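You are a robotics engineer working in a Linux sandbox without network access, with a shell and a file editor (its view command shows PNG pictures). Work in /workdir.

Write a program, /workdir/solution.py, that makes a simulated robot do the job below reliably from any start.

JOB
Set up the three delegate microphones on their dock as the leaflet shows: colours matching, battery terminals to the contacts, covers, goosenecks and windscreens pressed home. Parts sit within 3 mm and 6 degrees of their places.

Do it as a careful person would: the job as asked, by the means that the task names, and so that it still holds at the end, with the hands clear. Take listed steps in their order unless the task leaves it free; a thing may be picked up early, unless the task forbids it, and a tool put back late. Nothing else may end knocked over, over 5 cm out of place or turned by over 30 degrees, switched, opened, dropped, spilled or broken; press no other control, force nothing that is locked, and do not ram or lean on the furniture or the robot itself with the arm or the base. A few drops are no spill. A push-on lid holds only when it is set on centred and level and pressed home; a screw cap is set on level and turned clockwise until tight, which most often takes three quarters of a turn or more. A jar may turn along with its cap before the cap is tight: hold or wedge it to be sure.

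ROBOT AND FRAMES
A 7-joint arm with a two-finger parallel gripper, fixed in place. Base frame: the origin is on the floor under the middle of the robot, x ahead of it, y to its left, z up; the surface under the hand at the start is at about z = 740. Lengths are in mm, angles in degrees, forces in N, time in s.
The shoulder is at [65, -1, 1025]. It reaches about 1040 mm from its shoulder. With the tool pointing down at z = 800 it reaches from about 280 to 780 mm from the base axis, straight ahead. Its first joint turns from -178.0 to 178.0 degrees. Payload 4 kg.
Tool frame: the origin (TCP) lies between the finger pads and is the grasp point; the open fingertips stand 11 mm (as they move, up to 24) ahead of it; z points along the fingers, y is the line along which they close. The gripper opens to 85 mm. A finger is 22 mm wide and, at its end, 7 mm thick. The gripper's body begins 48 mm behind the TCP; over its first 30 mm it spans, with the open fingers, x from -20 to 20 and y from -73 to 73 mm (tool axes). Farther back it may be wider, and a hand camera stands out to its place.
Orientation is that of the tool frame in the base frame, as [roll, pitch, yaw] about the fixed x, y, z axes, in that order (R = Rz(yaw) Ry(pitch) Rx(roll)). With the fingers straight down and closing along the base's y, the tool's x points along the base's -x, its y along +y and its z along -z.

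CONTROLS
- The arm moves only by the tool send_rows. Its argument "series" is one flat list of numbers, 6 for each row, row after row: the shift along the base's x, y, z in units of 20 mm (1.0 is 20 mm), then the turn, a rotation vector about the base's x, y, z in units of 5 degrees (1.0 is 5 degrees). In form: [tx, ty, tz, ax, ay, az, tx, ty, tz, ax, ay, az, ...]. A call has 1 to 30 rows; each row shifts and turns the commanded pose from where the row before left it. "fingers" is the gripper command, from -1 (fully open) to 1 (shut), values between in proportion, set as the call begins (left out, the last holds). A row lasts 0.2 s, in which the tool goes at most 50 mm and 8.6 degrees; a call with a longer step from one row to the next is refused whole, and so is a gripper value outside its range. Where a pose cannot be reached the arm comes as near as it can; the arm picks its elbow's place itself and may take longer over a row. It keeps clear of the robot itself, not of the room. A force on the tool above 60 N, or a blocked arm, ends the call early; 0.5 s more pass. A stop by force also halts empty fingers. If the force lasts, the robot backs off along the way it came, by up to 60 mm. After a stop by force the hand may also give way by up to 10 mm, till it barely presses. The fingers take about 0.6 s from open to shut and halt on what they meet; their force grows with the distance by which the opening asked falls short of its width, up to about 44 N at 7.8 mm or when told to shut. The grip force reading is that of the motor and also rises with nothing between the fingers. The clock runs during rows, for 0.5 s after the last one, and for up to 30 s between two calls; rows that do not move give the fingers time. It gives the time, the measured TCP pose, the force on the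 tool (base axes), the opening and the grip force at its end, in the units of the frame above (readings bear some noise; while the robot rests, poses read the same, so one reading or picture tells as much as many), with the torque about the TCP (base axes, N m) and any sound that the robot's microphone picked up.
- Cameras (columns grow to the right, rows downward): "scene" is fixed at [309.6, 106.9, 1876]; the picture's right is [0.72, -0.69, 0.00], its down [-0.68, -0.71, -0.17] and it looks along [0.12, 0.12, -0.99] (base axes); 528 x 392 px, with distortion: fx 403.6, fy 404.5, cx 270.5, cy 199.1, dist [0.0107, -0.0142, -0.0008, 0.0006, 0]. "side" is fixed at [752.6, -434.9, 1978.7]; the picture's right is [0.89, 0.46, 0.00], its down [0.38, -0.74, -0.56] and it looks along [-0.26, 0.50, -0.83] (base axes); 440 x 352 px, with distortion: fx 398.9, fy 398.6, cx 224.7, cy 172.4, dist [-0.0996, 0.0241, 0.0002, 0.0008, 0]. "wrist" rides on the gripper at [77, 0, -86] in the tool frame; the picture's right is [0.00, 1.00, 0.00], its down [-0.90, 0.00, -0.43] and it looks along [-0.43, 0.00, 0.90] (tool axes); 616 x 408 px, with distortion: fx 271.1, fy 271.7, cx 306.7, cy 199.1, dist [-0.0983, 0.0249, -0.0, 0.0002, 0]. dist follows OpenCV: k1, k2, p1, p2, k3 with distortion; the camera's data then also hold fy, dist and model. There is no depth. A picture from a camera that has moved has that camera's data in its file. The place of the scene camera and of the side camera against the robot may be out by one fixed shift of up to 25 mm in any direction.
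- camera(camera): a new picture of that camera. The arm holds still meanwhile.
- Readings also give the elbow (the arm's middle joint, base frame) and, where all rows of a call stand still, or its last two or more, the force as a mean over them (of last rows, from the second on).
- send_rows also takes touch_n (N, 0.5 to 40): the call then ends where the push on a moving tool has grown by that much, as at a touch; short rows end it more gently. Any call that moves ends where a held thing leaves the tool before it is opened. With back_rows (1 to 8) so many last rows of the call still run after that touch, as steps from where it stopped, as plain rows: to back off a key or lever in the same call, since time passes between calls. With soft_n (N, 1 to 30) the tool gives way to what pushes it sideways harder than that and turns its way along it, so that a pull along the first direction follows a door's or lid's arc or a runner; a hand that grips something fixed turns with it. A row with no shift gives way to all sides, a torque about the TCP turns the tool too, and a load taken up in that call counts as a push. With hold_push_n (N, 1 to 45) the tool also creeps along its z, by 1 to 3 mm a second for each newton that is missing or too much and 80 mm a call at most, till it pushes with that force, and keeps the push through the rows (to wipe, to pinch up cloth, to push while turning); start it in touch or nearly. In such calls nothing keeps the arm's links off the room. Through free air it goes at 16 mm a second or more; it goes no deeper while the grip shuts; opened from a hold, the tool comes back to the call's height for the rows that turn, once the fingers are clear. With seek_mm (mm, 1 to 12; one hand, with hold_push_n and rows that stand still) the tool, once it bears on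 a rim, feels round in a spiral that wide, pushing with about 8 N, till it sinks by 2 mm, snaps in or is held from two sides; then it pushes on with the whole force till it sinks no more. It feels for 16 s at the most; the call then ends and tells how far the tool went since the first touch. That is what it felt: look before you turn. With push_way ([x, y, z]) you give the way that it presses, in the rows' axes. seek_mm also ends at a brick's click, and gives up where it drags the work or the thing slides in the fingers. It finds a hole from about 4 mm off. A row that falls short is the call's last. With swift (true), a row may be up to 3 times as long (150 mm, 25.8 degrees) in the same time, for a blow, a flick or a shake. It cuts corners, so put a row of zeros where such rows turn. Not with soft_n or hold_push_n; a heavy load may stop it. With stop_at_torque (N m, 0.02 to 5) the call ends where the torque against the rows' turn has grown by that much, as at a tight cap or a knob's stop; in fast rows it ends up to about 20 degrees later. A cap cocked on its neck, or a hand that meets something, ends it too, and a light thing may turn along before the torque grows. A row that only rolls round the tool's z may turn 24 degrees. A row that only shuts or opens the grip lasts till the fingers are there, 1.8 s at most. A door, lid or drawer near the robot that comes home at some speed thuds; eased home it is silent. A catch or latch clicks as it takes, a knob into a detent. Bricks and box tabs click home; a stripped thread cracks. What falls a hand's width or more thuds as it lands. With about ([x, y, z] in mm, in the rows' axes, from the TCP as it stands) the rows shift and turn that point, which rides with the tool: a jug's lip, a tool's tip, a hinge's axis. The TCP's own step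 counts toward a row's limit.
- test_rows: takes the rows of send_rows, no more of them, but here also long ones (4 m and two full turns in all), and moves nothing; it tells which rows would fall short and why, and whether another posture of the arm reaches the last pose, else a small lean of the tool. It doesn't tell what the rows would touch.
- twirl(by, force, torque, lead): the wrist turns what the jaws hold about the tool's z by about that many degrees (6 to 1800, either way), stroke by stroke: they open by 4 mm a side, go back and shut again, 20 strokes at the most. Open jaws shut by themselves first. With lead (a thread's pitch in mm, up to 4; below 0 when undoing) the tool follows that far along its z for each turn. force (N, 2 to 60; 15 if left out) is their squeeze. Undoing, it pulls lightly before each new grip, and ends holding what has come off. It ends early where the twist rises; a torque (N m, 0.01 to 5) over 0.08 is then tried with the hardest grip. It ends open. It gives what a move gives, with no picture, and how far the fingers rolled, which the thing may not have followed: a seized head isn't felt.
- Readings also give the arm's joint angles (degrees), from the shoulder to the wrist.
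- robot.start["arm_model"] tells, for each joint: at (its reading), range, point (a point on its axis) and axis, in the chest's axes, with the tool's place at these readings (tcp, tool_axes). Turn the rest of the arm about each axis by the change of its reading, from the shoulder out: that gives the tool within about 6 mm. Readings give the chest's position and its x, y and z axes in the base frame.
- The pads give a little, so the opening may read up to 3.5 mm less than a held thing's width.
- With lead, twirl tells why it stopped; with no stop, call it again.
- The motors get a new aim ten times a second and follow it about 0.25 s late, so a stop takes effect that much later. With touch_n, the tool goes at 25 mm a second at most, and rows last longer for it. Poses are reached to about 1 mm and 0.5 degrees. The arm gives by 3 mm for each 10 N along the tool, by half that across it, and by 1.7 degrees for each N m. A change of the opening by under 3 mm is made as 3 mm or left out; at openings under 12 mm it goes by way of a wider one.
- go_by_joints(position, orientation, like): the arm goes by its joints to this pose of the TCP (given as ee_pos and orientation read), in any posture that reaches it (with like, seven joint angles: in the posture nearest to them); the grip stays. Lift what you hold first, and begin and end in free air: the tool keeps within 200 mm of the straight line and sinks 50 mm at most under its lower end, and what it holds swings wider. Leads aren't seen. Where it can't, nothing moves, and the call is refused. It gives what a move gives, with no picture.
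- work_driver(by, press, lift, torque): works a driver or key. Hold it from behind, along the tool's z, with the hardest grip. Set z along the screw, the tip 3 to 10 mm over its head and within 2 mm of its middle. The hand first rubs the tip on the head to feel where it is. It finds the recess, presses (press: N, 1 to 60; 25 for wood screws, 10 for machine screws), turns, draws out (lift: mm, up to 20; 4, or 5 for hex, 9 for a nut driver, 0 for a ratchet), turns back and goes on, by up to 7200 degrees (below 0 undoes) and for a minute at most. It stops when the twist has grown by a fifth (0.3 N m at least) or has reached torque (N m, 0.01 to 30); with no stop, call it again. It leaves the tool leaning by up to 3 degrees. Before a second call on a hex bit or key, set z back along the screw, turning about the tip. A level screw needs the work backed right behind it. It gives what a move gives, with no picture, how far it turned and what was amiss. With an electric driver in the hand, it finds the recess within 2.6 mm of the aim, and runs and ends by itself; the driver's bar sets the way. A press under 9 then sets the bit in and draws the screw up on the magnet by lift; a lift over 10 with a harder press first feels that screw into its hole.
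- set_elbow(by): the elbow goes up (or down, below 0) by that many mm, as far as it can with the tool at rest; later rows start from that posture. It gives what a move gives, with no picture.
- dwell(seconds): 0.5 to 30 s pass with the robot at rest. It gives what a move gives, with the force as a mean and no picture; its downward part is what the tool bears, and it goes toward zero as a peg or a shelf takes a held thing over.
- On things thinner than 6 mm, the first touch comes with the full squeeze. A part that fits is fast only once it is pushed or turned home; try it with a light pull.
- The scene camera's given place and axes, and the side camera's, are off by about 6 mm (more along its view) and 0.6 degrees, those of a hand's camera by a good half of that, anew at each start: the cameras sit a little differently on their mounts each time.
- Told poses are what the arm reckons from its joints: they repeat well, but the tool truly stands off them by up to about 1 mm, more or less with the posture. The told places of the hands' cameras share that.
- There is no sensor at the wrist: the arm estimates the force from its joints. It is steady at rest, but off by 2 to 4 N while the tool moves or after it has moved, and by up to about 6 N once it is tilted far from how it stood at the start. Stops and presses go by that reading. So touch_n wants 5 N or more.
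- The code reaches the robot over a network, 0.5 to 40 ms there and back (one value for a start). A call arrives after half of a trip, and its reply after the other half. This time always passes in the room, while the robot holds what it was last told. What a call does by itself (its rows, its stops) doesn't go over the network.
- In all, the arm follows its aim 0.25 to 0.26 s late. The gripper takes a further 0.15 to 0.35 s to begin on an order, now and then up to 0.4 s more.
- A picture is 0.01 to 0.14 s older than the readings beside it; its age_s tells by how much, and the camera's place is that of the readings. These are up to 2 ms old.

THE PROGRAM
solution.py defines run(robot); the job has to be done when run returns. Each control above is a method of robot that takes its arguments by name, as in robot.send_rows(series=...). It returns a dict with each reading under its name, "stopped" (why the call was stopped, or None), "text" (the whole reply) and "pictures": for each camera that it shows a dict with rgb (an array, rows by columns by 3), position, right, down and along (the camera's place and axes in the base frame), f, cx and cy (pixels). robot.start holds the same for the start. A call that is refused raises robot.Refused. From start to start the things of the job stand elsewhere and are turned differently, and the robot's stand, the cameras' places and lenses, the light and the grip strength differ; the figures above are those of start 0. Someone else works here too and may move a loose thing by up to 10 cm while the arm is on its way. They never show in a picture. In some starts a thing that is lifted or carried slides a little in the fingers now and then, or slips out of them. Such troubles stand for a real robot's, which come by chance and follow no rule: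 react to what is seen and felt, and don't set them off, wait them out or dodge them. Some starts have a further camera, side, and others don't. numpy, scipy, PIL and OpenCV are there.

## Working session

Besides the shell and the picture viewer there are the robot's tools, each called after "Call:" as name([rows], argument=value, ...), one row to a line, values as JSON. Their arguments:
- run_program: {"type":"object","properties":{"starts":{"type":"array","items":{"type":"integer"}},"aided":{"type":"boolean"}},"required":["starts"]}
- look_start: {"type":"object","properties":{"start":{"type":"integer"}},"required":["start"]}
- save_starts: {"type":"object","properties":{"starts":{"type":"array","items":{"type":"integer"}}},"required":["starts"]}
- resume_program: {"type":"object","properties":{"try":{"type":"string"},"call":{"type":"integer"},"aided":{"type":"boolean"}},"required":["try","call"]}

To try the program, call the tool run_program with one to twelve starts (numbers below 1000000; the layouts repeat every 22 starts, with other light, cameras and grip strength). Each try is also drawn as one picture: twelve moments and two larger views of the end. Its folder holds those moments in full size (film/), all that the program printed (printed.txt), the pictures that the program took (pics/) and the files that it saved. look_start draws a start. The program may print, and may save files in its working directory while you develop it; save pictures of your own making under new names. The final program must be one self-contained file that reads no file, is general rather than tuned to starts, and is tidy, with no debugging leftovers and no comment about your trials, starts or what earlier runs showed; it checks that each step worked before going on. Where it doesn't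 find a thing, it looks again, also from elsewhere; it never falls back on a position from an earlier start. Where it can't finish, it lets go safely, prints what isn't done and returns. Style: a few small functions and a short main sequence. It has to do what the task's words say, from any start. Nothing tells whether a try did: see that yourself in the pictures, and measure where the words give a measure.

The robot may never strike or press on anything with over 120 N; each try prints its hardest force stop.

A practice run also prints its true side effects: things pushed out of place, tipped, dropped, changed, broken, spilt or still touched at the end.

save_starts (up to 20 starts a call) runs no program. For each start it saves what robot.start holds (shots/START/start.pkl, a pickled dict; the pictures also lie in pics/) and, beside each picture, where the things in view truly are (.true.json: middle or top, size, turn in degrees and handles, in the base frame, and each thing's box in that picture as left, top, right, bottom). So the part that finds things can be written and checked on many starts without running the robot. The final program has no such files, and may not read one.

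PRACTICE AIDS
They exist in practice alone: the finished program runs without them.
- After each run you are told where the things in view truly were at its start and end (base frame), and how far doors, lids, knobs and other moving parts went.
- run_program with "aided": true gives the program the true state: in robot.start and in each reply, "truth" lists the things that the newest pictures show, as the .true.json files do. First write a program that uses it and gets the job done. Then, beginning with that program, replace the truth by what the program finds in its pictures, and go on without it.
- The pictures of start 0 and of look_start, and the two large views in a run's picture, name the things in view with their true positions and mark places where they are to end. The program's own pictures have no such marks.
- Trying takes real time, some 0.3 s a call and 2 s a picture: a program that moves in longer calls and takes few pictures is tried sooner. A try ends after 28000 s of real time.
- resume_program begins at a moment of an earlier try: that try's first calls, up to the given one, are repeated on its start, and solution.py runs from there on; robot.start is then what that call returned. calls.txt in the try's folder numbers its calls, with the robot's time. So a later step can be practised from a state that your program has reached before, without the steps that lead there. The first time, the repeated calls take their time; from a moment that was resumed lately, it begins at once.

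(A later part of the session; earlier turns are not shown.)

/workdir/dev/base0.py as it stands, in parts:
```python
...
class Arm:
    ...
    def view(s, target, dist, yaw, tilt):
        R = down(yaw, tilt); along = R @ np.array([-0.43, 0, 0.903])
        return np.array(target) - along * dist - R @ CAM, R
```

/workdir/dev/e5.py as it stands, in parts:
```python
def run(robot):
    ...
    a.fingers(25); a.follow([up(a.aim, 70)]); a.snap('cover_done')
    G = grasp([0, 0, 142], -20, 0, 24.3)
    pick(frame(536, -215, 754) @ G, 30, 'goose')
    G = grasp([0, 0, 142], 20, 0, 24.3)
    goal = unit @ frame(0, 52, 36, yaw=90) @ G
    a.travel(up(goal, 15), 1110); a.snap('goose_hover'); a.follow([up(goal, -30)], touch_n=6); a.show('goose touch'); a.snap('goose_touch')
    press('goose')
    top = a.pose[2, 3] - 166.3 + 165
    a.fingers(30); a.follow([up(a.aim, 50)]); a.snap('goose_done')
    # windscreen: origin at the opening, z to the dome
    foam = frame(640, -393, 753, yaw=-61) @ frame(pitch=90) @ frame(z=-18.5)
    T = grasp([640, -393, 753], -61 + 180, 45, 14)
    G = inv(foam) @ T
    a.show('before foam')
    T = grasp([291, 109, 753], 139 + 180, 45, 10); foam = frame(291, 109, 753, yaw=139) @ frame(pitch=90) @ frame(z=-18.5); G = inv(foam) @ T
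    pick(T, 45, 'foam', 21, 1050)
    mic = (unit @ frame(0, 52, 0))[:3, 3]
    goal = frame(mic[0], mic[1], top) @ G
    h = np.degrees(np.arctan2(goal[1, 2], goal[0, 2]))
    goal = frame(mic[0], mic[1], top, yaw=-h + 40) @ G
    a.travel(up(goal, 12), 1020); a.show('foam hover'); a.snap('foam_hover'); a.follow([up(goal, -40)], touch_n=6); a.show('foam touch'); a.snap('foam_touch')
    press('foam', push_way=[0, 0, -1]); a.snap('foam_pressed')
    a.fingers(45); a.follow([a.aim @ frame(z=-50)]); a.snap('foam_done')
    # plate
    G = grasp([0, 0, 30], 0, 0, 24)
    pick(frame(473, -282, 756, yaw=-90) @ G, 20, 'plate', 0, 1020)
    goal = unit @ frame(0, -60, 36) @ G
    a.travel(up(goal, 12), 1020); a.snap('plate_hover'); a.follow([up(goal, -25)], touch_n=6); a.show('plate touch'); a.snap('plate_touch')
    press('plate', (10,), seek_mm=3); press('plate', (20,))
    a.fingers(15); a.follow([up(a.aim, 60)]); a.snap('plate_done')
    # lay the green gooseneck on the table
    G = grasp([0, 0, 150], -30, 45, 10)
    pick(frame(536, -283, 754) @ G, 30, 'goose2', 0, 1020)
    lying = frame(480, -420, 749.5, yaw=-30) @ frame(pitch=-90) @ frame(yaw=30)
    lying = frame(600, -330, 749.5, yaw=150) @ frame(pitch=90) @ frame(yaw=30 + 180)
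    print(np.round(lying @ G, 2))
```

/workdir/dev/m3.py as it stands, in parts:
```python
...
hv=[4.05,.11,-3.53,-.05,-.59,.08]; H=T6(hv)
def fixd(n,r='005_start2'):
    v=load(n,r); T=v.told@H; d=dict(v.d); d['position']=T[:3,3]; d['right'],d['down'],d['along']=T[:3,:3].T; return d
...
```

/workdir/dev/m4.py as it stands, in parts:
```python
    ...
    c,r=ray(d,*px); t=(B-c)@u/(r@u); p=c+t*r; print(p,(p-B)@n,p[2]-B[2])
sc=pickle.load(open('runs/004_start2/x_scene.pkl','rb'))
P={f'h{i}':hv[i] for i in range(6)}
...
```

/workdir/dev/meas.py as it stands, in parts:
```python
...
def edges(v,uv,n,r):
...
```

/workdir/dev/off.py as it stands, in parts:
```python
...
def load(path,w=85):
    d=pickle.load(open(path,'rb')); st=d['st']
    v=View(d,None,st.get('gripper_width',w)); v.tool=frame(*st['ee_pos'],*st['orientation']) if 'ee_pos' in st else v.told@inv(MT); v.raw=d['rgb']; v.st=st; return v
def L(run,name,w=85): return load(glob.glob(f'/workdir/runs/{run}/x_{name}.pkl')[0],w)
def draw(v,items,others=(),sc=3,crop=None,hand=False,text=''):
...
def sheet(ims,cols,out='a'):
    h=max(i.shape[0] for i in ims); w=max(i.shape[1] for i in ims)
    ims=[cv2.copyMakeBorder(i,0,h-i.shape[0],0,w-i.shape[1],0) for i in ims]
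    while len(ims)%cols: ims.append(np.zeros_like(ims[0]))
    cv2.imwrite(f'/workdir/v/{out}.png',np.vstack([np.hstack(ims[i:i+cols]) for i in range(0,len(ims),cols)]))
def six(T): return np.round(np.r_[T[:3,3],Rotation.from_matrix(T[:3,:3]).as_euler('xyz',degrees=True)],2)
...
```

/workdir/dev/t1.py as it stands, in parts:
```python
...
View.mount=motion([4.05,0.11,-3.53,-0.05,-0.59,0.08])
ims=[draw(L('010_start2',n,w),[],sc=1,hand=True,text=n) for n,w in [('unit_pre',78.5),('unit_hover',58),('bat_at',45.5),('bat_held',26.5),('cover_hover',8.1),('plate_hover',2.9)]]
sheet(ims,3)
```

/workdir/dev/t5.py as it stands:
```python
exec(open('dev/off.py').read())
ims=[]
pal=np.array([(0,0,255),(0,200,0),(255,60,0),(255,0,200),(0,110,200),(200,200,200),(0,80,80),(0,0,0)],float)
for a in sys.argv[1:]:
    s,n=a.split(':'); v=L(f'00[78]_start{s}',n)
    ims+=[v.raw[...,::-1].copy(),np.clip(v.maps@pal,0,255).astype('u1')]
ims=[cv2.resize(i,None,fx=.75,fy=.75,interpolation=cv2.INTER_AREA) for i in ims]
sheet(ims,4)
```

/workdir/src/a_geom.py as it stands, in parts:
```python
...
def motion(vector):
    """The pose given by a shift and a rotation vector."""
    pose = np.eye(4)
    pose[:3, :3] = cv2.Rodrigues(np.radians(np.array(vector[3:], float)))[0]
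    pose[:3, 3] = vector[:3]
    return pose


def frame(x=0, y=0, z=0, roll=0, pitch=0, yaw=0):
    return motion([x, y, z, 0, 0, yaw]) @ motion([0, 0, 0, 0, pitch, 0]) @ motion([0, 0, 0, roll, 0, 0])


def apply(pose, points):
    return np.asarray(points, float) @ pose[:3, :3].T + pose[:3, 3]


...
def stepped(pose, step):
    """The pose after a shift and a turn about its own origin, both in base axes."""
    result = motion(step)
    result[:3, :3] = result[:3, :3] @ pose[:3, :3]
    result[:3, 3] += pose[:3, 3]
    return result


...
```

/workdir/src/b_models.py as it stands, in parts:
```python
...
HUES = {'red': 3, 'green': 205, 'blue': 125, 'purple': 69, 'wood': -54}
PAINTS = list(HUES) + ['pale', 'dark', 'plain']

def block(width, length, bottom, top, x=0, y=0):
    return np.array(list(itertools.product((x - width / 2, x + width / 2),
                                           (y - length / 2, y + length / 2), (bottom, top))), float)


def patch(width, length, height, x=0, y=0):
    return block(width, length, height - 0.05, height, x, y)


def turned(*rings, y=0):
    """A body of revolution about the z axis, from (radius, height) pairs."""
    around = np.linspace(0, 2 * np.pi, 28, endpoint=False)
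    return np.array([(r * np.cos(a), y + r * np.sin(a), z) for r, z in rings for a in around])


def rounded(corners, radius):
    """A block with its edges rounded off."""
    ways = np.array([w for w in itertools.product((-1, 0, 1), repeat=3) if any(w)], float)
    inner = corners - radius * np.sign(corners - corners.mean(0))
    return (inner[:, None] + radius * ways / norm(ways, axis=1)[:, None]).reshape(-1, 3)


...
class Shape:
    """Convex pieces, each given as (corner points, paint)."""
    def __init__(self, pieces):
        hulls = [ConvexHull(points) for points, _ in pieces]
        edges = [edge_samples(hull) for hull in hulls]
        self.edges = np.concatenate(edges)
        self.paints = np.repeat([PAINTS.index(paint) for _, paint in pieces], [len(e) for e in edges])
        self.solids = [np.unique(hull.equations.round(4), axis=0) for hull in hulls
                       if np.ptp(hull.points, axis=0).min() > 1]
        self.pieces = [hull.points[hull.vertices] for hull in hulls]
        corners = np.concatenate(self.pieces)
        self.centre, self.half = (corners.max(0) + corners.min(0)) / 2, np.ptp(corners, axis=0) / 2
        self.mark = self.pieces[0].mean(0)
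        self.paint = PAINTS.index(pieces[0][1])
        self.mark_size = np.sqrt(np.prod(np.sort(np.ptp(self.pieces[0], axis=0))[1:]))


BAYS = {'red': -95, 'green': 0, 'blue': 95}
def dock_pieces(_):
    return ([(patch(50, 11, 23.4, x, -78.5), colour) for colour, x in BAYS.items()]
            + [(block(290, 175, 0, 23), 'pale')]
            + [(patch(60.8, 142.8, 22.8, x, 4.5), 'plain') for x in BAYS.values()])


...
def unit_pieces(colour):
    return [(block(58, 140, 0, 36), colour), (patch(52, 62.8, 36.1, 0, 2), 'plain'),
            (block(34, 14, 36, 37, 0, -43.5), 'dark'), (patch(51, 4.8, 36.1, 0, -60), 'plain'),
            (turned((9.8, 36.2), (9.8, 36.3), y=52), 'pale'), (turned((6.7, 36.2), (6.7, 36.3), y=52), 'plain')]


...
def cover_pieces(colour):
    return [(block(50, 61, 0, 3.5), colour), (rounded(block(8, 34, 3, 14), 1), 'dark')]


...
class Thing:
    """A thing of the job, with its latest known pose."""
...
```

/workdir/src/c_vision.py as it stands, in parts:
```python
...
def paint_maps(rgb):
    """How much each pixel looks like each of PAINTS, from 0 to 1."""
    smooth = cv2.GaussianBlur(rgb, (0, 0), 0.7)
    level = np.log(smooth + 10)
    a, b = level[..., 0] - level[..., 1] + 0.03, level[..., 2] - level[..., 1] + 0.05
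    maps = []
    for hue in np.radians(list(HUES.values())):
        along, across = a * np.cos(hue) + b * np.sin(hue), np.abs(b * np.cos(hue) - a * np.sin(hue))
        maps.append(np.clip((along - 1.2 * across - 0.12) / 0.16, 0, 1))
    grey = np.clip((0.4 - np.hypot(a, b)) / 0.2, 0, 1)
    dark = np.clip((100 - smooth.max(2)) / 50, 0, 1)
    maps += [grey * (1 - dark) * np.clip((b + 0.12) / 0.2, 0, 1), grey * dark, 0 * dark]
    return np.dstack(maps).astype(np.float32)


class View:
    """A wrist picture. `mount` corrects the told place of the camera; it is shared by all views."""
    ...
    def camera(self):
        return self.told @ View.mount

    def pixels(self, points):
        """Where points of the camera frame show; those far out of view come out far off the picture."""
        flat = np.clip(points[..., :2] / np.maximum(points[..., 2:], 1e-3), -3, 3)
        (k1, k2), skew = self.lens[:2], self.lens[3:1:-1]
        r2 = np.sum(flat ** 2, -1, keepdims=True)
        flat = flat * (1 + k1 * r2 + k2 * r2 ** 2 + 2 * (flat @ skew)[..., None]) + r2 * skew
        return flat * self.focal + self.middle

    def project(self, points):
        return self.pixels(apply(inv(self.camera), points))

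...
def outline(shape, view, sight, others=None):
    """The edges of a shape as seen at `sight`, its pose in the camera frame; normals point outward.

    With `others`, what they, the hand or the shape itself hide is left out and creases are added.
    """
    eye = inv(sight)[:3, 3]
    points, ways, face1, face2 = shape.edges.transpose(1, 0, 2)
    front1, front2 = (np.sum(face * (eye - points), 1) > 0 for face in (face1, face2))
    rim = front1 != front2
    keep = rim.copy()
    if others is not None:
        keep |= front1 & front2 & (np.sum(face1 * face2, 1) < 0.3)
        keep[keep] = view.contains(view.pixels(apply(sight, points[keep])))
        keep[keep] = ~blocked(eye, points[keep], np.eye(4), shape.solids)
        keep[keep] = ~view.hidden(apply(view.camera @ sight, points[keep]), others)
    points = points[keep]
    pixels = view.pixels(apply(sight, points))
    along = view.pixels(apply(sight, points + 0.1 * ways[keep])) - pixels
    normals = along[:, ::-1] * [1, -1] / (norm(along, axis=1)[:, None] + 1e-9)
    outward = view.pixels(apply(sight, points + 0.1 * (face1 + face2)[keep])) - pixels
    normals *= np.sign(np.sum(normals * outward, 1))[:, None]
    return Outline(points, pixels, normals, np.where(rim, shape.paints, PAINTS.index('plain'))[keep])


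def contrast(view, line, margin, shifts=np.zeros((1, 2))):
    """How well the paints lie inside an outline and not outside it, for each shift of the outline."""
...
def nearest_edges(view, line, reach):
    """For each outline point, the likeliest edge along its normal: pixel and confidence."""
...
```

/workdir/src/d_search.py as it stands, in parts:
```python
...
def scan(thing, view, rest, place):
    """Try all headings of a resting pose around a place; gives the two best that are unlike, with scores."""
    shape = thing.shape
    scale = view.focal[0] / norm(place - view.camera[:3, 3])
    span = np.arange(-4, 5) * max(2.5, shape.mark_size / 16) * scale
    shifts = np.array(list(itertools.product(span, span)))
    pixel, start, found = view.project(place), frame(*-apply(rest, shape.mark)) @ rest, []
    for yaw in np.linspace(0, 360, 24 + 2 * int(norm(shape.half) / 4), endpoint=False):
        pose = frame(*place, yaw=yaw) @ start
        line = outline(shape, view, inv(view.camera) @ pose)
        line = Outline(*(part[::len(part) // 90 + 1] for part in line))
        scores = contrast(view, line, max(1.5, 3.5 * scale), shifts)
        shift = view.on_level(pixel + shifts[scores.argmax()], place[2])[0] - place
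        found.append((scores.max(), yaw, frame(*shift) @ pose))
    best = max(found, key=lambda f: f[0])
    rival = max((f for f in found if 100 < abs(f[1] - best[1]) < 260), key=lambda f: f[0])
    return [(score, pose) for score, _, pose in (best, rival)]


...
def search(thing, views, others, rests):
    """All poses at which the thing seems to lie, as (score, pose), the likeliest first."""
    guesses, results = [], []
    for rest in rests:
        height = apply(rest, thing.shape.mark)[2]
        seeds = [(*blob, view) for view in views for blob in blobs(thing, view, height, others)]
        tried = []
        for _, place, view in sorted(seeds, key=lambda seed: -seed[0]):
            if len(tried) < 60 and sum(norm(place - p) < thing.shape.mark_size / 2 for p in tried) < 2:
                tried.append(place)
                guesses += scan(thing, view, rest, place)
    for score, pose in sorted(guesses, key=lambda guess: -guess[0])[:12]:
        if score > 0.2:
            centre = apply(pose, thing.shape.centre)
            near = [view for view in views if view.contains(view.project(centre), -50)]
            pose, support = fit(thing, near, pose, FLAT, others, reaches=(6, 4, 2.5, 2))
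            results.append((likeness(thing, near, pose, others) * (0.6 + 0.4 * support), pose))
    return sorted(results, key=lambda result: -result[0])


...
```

View /workdir/v/a.png

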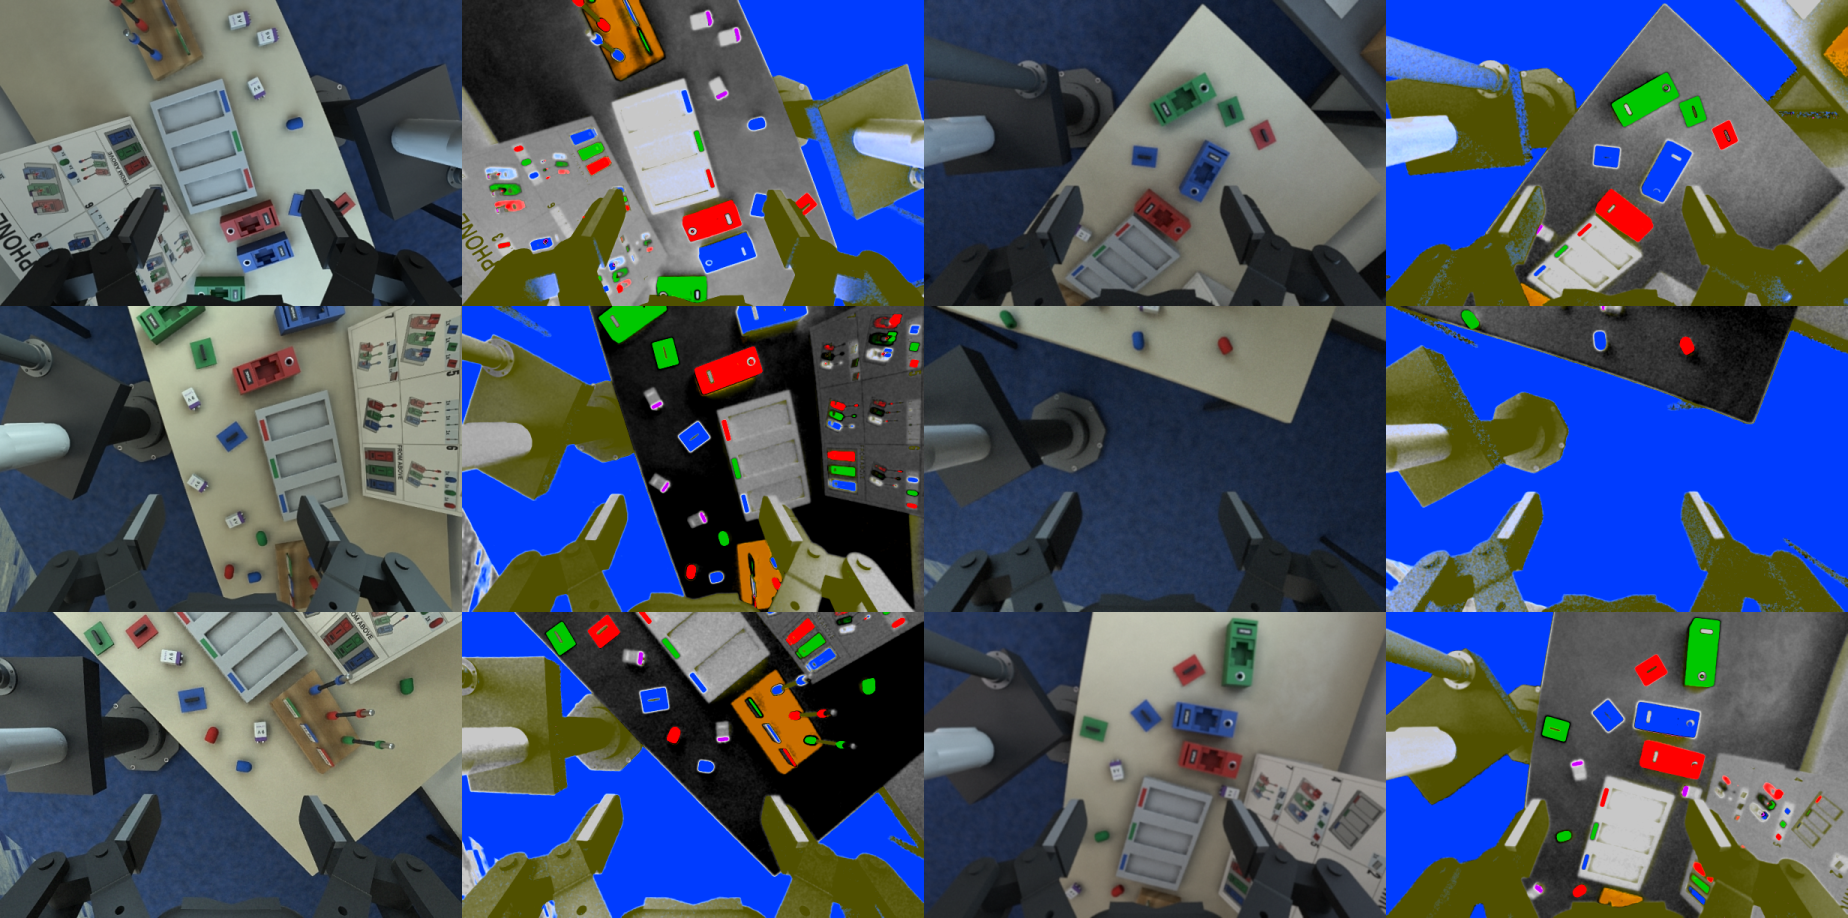

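```bash
cd /workdir && python3 - <<'EOF'
s=open('src/b_models.py').read()
s=s.replace("['pale', 'dark', 'plain']","['pale', 'dark', 'dull', 'plain']")
s=s.replace("-43.5), 'dark')","-43.5), 'dull')").replace("y=52), 'pale')","y=52), 'dull')").replace("14), 1), 'dark')","14), 1), 'dull')")
open('src/b_models.py','w').write(s)
s=open('src/c_vision.py').read()
s=s.replace('''    dark = np.clip((100 - smooth.max(2)) / 50, 0, 1)
    maps += [grey * (1 - dark) * np.clip((b + 0.12) / 0.2, 0, 1), grey * dark, 0 * dark]''','''    dark, dull = np.clip((110 - smooth.max(2)) / 70, 0, 1), np.clip(1 - np.ptp(smooth, axis=2) / 70, 0, 1)
    maps += [grey * (1 - dark ** 2) * np.clip((b + 0.15) / 0.25, 0, 1), dark, dull, 0 * dark]''')
open('src/c_vision.py','w').write(s)
s=open('src/d_search.py').read()
s=s.replace('''    scale = view.focal[0] / norm(place - view.camera[:3, 3])
    span = np.arange(-4, 5) * max(2.5, shape.mark_size / 16) * scale
    shifts = np.array(list(itertools.product(span, span)))
''','''    stride = max(1.5, max(3, shape.mark_size / 12) * view.focal[0] / norm(place - view.camera[:3, 3]))
    shifts = stride * np.array(list(itertools.product(range(-5, 6), repeat=2)))
''').replace("contrast(view, line, max(1.5, 3.5 * scale), shifts)","contrast(view, line, stride, shifts)")
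s=s.replace("reaches=(6, 4, 2.5, 2))","reaches=np.geomspace(4 + thing.shape.mark_size / 20, 2, 5))")
open('src/d_search.py','w').write(s)
EOF
sed -i 's/pa<7/pa<8/' dev/off.py; sed -i 's/(0,80,80),(0,0,0)/(0,80,80),(0,0,0),(0,0,0)/' dev/t5.py
cat > dev/dims.py <<'EOF'
exec(open('dev/off.py').read())
class PShape:
    "shape whose samples follow parameters"
    def __init__(s,fn,P):
        s.fn=fn; pcs=fn(P); s.base=Shape(pcs); idx=[]; off=0
        for pts,_ in pcs:
            hull=ConvexHull(pts); spacing=max(1.2,np.ptp(hull.points,axis=0).max()/30); nm=hull.equations[:,:3]
            for face,others in enumerate(hull.neighbors):
                for corner,other in enumerate(others):
                    if other>face and nm[face]@nm[other]<0.9999:
                        ia,ib=np.delete(hull.simplices[face],corner); count=int(norm(pts[ib]-pts[ia])/spacing+.85)
                        idx+=[(ia+off,ib+off,(i+.5)/count) for i in range(count)]
            off+=len(pts)
        s.idx=np.array(idx); assert len(idx)==len(s.base.edges)
        s.key={tuple(np.round(p,6)):i for i,p in enumerate(s.base.edges[:,0])}
    def ids(s,pts): return np.array([s.key[tuple(np.round(p,6))] for p in pts],int)
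    def pts(s,P):
        V=np.concatenate([p for p,_ in s.fn(P)]); a,b,t=s.idx.T; return V[a.astype(int)]*(1-t[:,None])+V[b.astype(int)]*t[:,None]
def bundle(fn,P,free,obs,poses,slack=(.3,.3,.3,.1,.1,.1),reaches=(6,4,3,2,1.5,1.5,1.5,1.5),mount=(0,)*6,others=lambda v:[]):
    "obs: (view,pose key); poses: key->(pose,spread)"
    P=dict(P); keys=list(poses); nf=len(free); x=np.zeros(nf+6*len(keys)+6*len(obs)+6); x0=np.array([P[k] for k in free],float)
    sp=np.r_[[3]*nf,np.concatenate([poses[k][1] for k in keys]),np.tile(slack,len(obs)),mount]+1e-4
    def par(x): Q=dict(P); Q.update(zip(free,x0+x[:nf])); return Q
    def pose(x,k):
        j=nf+6*keys.index(k); return stepped(poses[k][0],x[j:j+6])
    def sight(x,i):
        j=nf+6*len(keys)+6*i; return inv(obs[i][0].camera@motion(x[j:j+6]+x[-6:]))@pose(x,obs[i][1])
    for r in reaches:
        S=PShape(fn,par(x)); ms=[]
        for i,(v,k) in enumerate(obs):
            line=outline(S.base,v,sight(x,i),others(v)); ms.append((S.ids(line.points),line.normals,*nearest_edges(v,line,r)))
        def res(x):
            A=S.pts(par(x)); return np.concatenate([np.sum((obs[i][0].pixels(apply(sight(x,i),A[id]))-e)*n,1) for i,(id,n,e,_) in enumerate(ms)])
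        tr=np.concatenate([m[3] for m in ms]); r0=res(x); J=np.array([(res(x+d)-r0)/.001 for d in .001*np.eye(len(x))]).T; ch=np.zeros(len(x))
        for _ in range(5):
            w=tr/(1+((r0+J@ch)/(.35*r))**2)**2*(1.5/r)**2*2; H=J.T@(J*w[:,None])+np.diag(sp**-2.); ch=-np.linalg.solve(H,J.T@(w*r0)+x/sp**2)
        x=x+ch
    sd=np.sqrt(np.diag(inv(H))); Q=par(x); print('med %.2f'%np.median(np.abs(r0[tr>.1])),' '.join(f'{k}={Q[k]:.2f}({s:.2f})' for k,s in zip(free,sd)))
    if any(mount): print('mount',six(View.mount@motion(x[-6:])))
    for k in keys: print('  ',k,six(pose(x,k)))
    th=Thing('rack'); th.shape=Shape(fn(Q))
    return Q,[(v,th,v.camera@sight(x,i)) for i,(v,k) in enumerate(obs)],{k:pose(x,k) for k in keys}
ON=(3,3,.01,.01,.01,3); ONZ=(3,3,2,.01,.01,3)
EOF
cat > dev/d1.py <<'EOF'
exec(open('dev/dims.py').read())
View.mount=motion([3.2,0.1,-2.8,-0.05,-0.4,0.1])
def dock(P): return ([(patch(P['lw'],P['lh'],P['lz'],x*P['p'],P['ly']),c) for c,x in zip(COLOURS,(-1,0,1))]+[(block(290,175,0,P['h']),'pale')]+[(patch(P['bw'],P['bh'],P['bz'],x*P['p'],P['by']),'plain') for x in(-1,0,1)])
P=dict(lw=50,lh=11,lz=23.4,p=95,ly=-78.5,h=23,bw=60.8,bh=142.8,bz=22.8,by=4.5)
obs=[(L('005_start2',f'dock{i}'),'d') for i in range(7)]+[(L('007_start2',f'c{i}'),'d') for i in range(3)]+[(L('005_start2',f'rack{i}'),'d') for i in (0,2)]
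import types
_b=blocked
def blocked(eye,points,pose,solids):
    return _b(eye,points+[0,0,1.2] if len(solids)==1 else points,pose,solids)
Q,dr,ps=bundle(dock,P,list(P),obs,{'d':(frame(506,50.3,740,yaw=-89.8),ONZ)},mount=(3,3,3,.5,.5,.5))
sheet([draw(v,[(t,p)],sc=3,crop=600) for v,t,p in dr[:6]],3)
EOF
python3 dev/d1.py
```

```text
med 0.12 lw=50.09(0.09) lh=11.04(0.04) lz=23.28(1.16) p=95.02(0.06) ly=-78.54(0.07) h=23.07(1.17) bw=60.86(0.07) bh=144.26(0.14) bz=21.89(1.16) by=3.92(0.07)
mount [ 4.13 -0.13 -3.07 -0.1  -0.56  0.3 ]
   d [506.17  50.51 739.89   0.    -0.01 -90.27]
```

```bash
cd /workdir && cat >> dev/off.py <<'EOF'
def ortho(v,T,w,h,s,text=''):
    "rectified picture of the plane z=0 of frame T, w x h mm, s px/mm, with 5 mm ticks"
    g=np.mgrid[0:int(h*s),0:int(w*s)].astype(float); P=np.stack([(g[1]+.5)/s-w/2,h/2-(g[0]+.5)/s,0*g[0]],-1)
    uv=v.project(apply(T,P)).astype('f4'); im=cv2.remap(np.ascontiguousarray(v.raw[...,::-1]),uv,None,cv2.INTER_CUBIC)
    for k in range(-40,41):
        c=(0,0,255) if k==0 else (0,255,255); l=12 if k%2==0 else 6; x=int((w/2+5*k)*s); y=int((h/2+5*k)*s)
        cv2.line(im,(x,0),(x,l),c); cv2.line(im,(0,y),(l,y),c); cv2.line(im,(x,im.shape[0]),(x,im.shape[0]-l),c); cv2.line(im,(im.shape[1],y),(im.shape[1]-l,y),c)
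    cv2.putText(im,text,(14,26),0,.5,(255,255,255),1); return im
EOF
cat >> dev/d1.py <<'EOF'
ims=[]
for y in (75.5,-67):
  for (v,t,p) in dr[:7]:
    c=inv(p)@v.camera
    ims.append(ortho(v,p@frame(30,y,23),20,20,12,'%.0f %.0f %.0f'%tuple(c[:3,3])))
sheet(ims,7)
EOF
python3 dev/d1.py
```

```text
med 0.12 lw=50.09(0.09) lh=11.04(0.04) lz=23.28(1.16) p=95.02(0.06) ly=-78.54(0.07) h=23.07(1.17) bw=60.86(0.07) bh=144.26(0.14) bz=21.89(1.16) by=3.92(0.07)
mount [ 4.13 -0.13 -3.07 -0.1  -0.56  0.3 ]
   d [506.17  50.51 739.89   0.    -0.01 -90.27]
```

View /workdir/v/a.png

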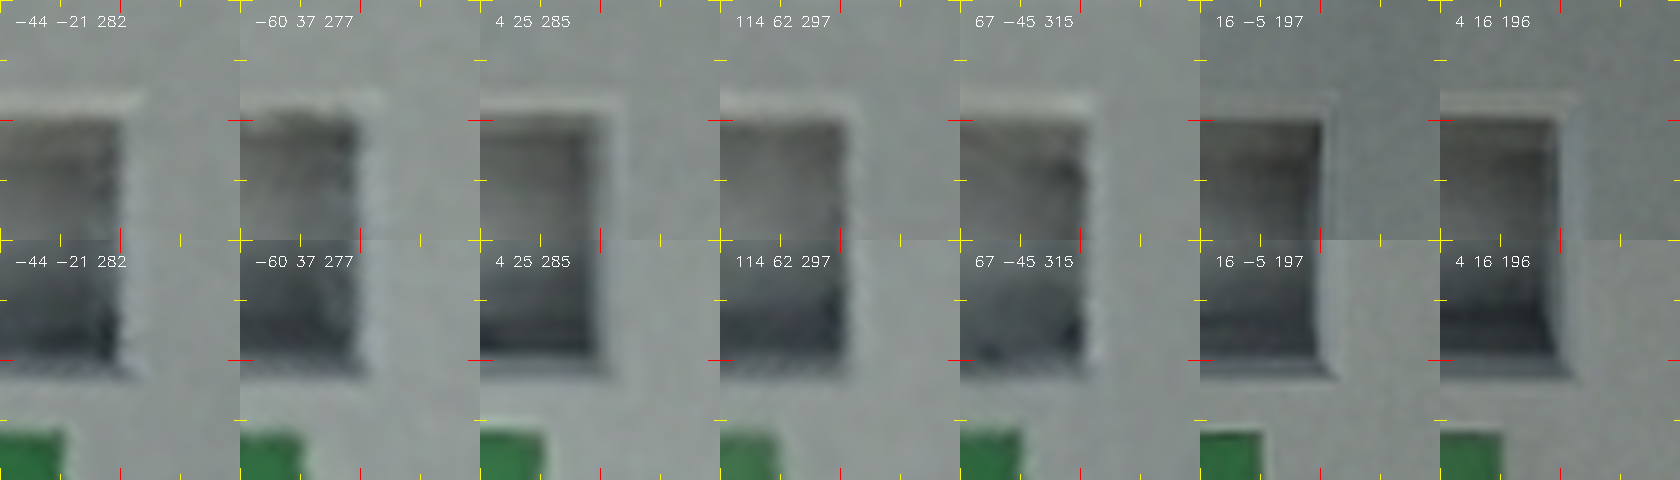

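```bash
cd /workdir && python3 - <<'EOF'
s=open('src/b_models.py').read()
s=s.replace('''            + [(patch(60.8, 142.8, 22.8, x, 4.5), 'plain') for x in BAYS.values()])''','''            + [(patch(60.4 + 2 * lip, 142.4 + 2 * lip, 21 + lip, x, 4.5), 'plain')
               for x in BAYS.values() for lip in (0, 2)])''')
s=s.replace("patch(50, 11, 23.4, x, -78.5)","patch(50, 11, 23.2, x, -78.5)")
s=s.replace('''        self.paints = np.repeat([PAINTS.index(paint) for _, paint in pieces], [len(e) for e in edges])
        self.solids = [np.unique(hull.equations.round(4), axis=0) for hull in hulls
                       if np.ptp(hull.points, axis=0).min() > 1]
''','''        counts, flat = [len(e) for e in edges], [hull.volume < 0.2 * hull.area for hull in hulls]
        self.paints = np.repeat([PAINTS.index(paint) for _, paint in pieces], counts)
        self.probes = self.edges[:, 0] + np.outer(np.repeat(flat, counts), [0, 0, 4])  # patches may be sunk
        self.solids = [np.unique(hull.equations.round(4), axis=0) for hull, thin in zip(hulls, flat) if not thin]
''')
open('src/b_models.py','w').write(s)
s=open('src/c_vision.py').read()
s=s.replace("~blocked(eye, points[keep], np.eye(4), shape.solids)","~blocked(eye, shape.probes[keep], np.eye(4), shape.solids)")
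open('src/c_vision.py','w').write(s)
EOF
cat > dev/d2.py <<'EOF'
exec(open('dev/dims.py').read())
View.mount=motion([4.13,-0.13,-3.07,-0.1,-0.56,0.3])
A=lambda n,w=85:L('005_start2',n,w); B=lambda n,w=85:L('010_start2',n,w); C=lambda n,w=85:L('009_start2',n,w)
ims=[]
def show(dr,idx,sc=4,crop=450):
    for i in idx: v,t,p=dr[i]; ims.append(draw(v,[(t,p)],sc=sc,crop=crop))
def unit(P): return [(block(58,P['l'],0,P['h']),'blue'),(patch(P['cw'],P['ch'],P['h']+P['cz'],0,P['cy']),'plain'),(block(P['kw'],P['kh'],P['h']-.3,P['h']+P['kz'],0,P['ky']),'dull'),(patch(P['tw'],P['th'],P['h']+P['tz'],0,P['ty']),'plain'),
  (turned((P['sr'],P['h']+P['sz']),(P['sr'],P['h']+P['sz']+.05),y=P['sy']),'dull'),(turned((P['si'],P['h']+P['siz']),(P['si'],P['h']+P['siz']+.05),y=P['sy']),'plain'),(patch(P['ww'],P['wh'],P['h']+P['wz'],0,P['wy']),'plain')]
P=dict(l=140,h=36,cw=52,ch=62.8,cz=0,cy=2,kw=34,kh=14,kz=1,ky=-43.5,tw=51,th=4.8,tz=0,ty=-60,sr=9.8,sz=.3,sy=52,si=6.7,siz=.1,ww=28.6,wh=50.6,wz=-3.85,wy=2)
obs=[(A(f'unit{i}'),'u') for i in range(7)]+[(C('unit_pre',78),'u'),(C('unit_at',78),'u'),(B('unit_pre',78),'u')]
Q,dr,ps=bundle(unit,P,list(P),obs,{'u':(frame(543,351,740,yaw=-91),ONZ)},mount=(.5,.5,.5,.1,.1,.1)); show(dr,[0,8],3)
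def bat(P): return [(rounded(block(P['w'],P['y2']-P['y1'],0,P['h'],0,(P['y1']+P['y2'])/2),P['r']),'purple'),(rounded(block(P['w'],P['y1']+3+24,0,P['h'],0,(P['y1']+3-24)/2),P['r']),'pale'),(patch(P['w']-3,P['y2']-P['y1']-2,P['h'],0,(P['y1']+P['y2'])/2-1)[[0,1,4,5]].tolist()+[[0,P['y1']+.5,P['h']]],'purple')]
def bat(P):
    b=rounded(block(P['w'],P['y2']+24,0,P['h'],0,(P['y2']-24)/2),P['r']); a=b.copy(); a[:,1]=np.maximum(a[:,1],P['y1']); b[:,1]=np.minimum(b[:,1],P['y1']); return [(a,'purple'),(b,'pale')]
P=dict(w=26.5,y1=11,y2=20,h=17.5,r=1.5)
obs=[(A('bat0'),'a'),(A('bat1'),'a'),(A('foam0'),'a'),(A('foam1'),'a'),(C('bat_pre',45),'a'),(C('bat_at',45),'a'),(B('foam_pre',45),'a'),(B('bat_pre',45),'b'),(B('bat_at',45),'b')]
Q,dr,ps=bundle(bat,P,list(P),obs,{'a':(frame(368,221,740,yaw=136),ON),'b':(frame(639,95,740,yaw=-16),ON)}); show(dr,[0,3,5,8])
def cover(P): return [(block(P['w'],P['l'],0,P['h']),'red'),(rounded(block(P['hw'],P['hl'],P['h']-1.5,P['hh']),P['r']),'dull')]
P=dict(w=50,l=61,h=3.5,hw=8,hl=34,hh=14,r=1)
obs=[(A('cover0'),'a'),(A('cover1'),'a'),(C('cover_pre',30),'a'),(C('cover_at',30),'a'),(B('cover_pre',30),'a'),(B('cover_at',30),'a')]
Q,dr,ps=bundle(cover,P,list(P),obs,{'a':(frame(370,480,740,yaw=-24),ON)}); show(dr,[0,3])
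def foam(P): return [(turned((P['r0'],0),(P['r'],P['z0']),*[(P['r']*np.cos(a),P['z1']+(P['z2']-P['z1'])*np.sin(a)) for a in np.radians([0,18,36,54,72,86])]),'green')]
P=dict(r0=11,r=13,z0=3,z1=24,z2=37)
obs=[(A(f'foam{i}'),'a') for i in range(3)]+[(B('foam_pre',45),'a'),(B('foam_at',45),'a'),(A('bat0'),'a')]
Q,dr,ps=bundle(foam,P,list(P),obs,{'a':(frame(291,109,753,yaw=139)@frame(pitch=90)@frame(z=-18.5),ONZ)}); show(dr,[0,1,2,4],6)
sheet(ims,4)
EOF
python3 dev/d2.py
```

```text
med 0.15 l=140.07(0.12) h=36.06(0.17) cw=52.14(0.08) ch=63.13(0.09) cz=-0.56(0.07) cy=1.73(0.05) kw=34.24(0.08) kh=14.00(0.06) kz=0.65(0.08) ky=-43.77(0.05) tw=51.09(0.21) th=4.88(0.06) tz=-0.68(0.08) ty=-60.37(0.07) sr=9.89(0.02) sz=-0.05(0.08) sy=52.07(0.06) si=6.92(0.03) siz=0.32(0.09) ww=28.82(0.07) wh=50.74(0.09) wz=-4.28(0.07) wy=1.88(0.05)
mount [ 3.85 -0.38 -3.72 -0.06 -0.57  0.22]
   u [543.39 351.16 740.38  -0.    -0.   -91.66]
med 0.12 w=26.36(0.07) y1=10.53(0.08) y2=19.92(0.14) h=17.65(0.12) r=1.60(0.14)
   a [368.84 221.19 740.     0.    -0.   135.64]
   b [639.68  93.33 740.    -0.     0.   -16.7 ]
med 0.12 w=49.95(0.09) l=60.90(0.14) h=3.57(0.17) hw=8.02(0.08) hl=33.88(0.22) hh=14.80(0.24) r=2.17(0.18)
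   a [371.5  478.91 740.     0.    -0.   -24.41]
med 0.06 r0=11.42(0.12) r=13.00(0.04) z0=3.19(0.25) z1=24.08(0.25) z2=36.99(0.11)
   a [ 305.87   97.57  752.84 -136.23   90.      2.97]
```

```bash
cd /workdir && cp v/a.png v/b.png && cat > dev/d3.py <<'EOF'
exec(open('dev/dims.py').read())
View.mount=motion([4.0,-0.2,-3.3,-0.08,-0.56,0.26])
A=lambda n,w=85:L('005_start2',n,w); B=lambda n,w=85:L('010_start2',n,w); C=lambda n,w=85:L('009_start2',n,w)
ims=[]
def show(dr,idx,sc=4,crop=450):
    for i in idx: v,t,p=dr[i]; ims.append(draw(v,[(t,p)],sc=sc,crop=crop))
def goose(P): return [(turned((P['cr'],P['c0']),(P['cr'],P['c1']),(P['ct'],P['c2'])),'red'),(turned((P['n'],P['c2']),(P['n'],P['g0'])),'dark'),(turned((P['gr0'],P['g0']),(P['gr'],P['g1']),(P['gr'],P['g2'])),'red'),(turned((5,P['g2']),(5,P['m1']),(P['mr'],165)),'plain')]
P=dict(cr=9,c0=23,c1=48,ct=5.5,c2=56,n=3.8,g0=126,gr0=4.2,gr=7.5,g1=130,g2=140,m1=163,mr=3.8)
obs=[(A(f'rack{i}'),'a') for i in range(5)]+[(B('goose_pre',30),'a'),(B('goose_at',30),'a')]+[(B(n,w),'b') for n,w in[('foam_hover',21),('foam_touch',21),('plate_hover',3),('plate_done',15),('goose_done',30),('foam_done',45)]]
Q,dr,ps=bundle(goose,P,list(P),obs,{'a':(frame(537,-215,754),(3,3,.5,2,2,0)),'b':(frame(563.5,146.5,774),(3,3,2,2,2,0))}); show(dr,[3,4,7,8],2.2)
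for k in 'ab': print(apply(ps[k],[[0,0,0],[0,0,165]]))
def plate(P): return [(block(P['w'],P['t'],P['b'],P['h']),'red'),(block(P['w'],P['t'],0,P['b']),'plain')]
P=dict(w=48,t=3,b=36,h=44)
rack=Thing('rack'); rack.pose=frame(508.5,-214.5,740,yaw=-90)
obs=[(A(f'rack{i}'),'a') for i in range(5)]+[(B('plate_pre',20),'a'),(B('plate_at',20),'a'),(B('goose_at',30),'a')]
Q,dr,ps=bundle(plate,P,list(P),obs,{'a':(frame(474,-282.5,756,yaw=-90),(3,3,.1,2,2,2))},others=lambda v:[rack]); show(dr,[3,6],4)
def rk(P): return [(block(P['w'],P['l'],0,P['h']),'wood')]
P=dict(w=210,l=120,h=30); obs=[(v,'a') for v,_ in obs]
Q,dr,ps=bundle(rk,P,list(P),obs,{'a':(rack.pose,ON)})
def leaf(P):
    slope=frame(roll=P['s'],z=P['z']); return [(apply(slope,p),c) for p,c in ((patch(P['bw'],P['bl'],.1,P['x0'],P['by']),'red'),(patch(P['bw'],P['bl'],.1,P['x0']+P['dx'],P['by']),'green'),(patch(P['bw'],P['bl'],.1,P['x0']+2*P['dx'],P['by']),'blue'),(block(P['w'],P['l'],-2,0,0,P['l']/2),'pale'))]
P=dict(s=60,z=5,bw=24,bl=66,x0=104,dx=39.5,by=45,w=410,l=297)
lp=[p for k,c,p in pickle.load(open('dev/inv2.pkl','rb')) if k=='leaflet'][0]; print(six(lp))
obs=[(L('004_start2','leaf0'),'a'),(L('004_start2','leaf1'),'a'),(A('rack2'),'a'),(B('foam_hover',21),'a')]+[(L('007_start2',n),'a') for n in('s1','s2','s3','s4','c0','c1','c2')]
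Q,dr,ps=bundle(leaf,P,list(P),obs,{'a':(lp,(10,10,0,0,0,3))},reaches=(14,10,8,6,4,3,2,2,1.5)); 
for i in(0,3): v,t,p=dr[i]; ims.append(cv2.resize(draw(v,[(t,p)],sc=2),(450,300),interpolation=cv2.INTER_AREA))
sheet(ims,4)
EOF
python3 dev/d3.py
```

```text
med 0.16 cr=8.82(0.04) c0=23.73(0.31) c1=47.69(0.33) ct=5.30(0.11) c2=54.99(0.27) n=3.90(0.02) g0=126.93(0.20) gr0=3.90(0.13) gr=7.48(0.03) g1=131.02(0.21) g2=141.03(0.18) m1=162.34(0.43) mr=3.67(0.21)
   a [ 537.4  -216.19  754.26   -0.12   -0.1     0.  ]
   b [563.64 145.84 774.57  -0.22   0.21  -0.  ]
[[ 537.4  -216.19  754.26]
 [ 537.12 -215.83  919.26]]
[[563.64 145.84 774.57]
 [564.23 146.46 939.57]]
med 0.15 w=47.70(0.16) t=3.35(0.06) b=35.95(0.36) h=44.49(0.35)
   a [ 473.52 -283.49  756.      0.27   -0.15  -90.75]
med 0.17 w=209.98(0.27) l=119.81(0.18) h=30.09(0.27)
   a [ 509.06 -215.65  740.      0.     -0.    -90.59]
[699.74  53.57 739.73   0.03   0.08 -93.93]
med 0.08 s=60.23(0.12) z=6.10(0.45) bw=25.19(0.06) bl=64.90(0.13) x0=102.40(0.19) dx=37.21(0.05) by=43.80(0.16) w=409.98(0.48) l=294.69(0.50)
   a [698.97  49.18 739.73   0.03   0.08 -93.87]
```

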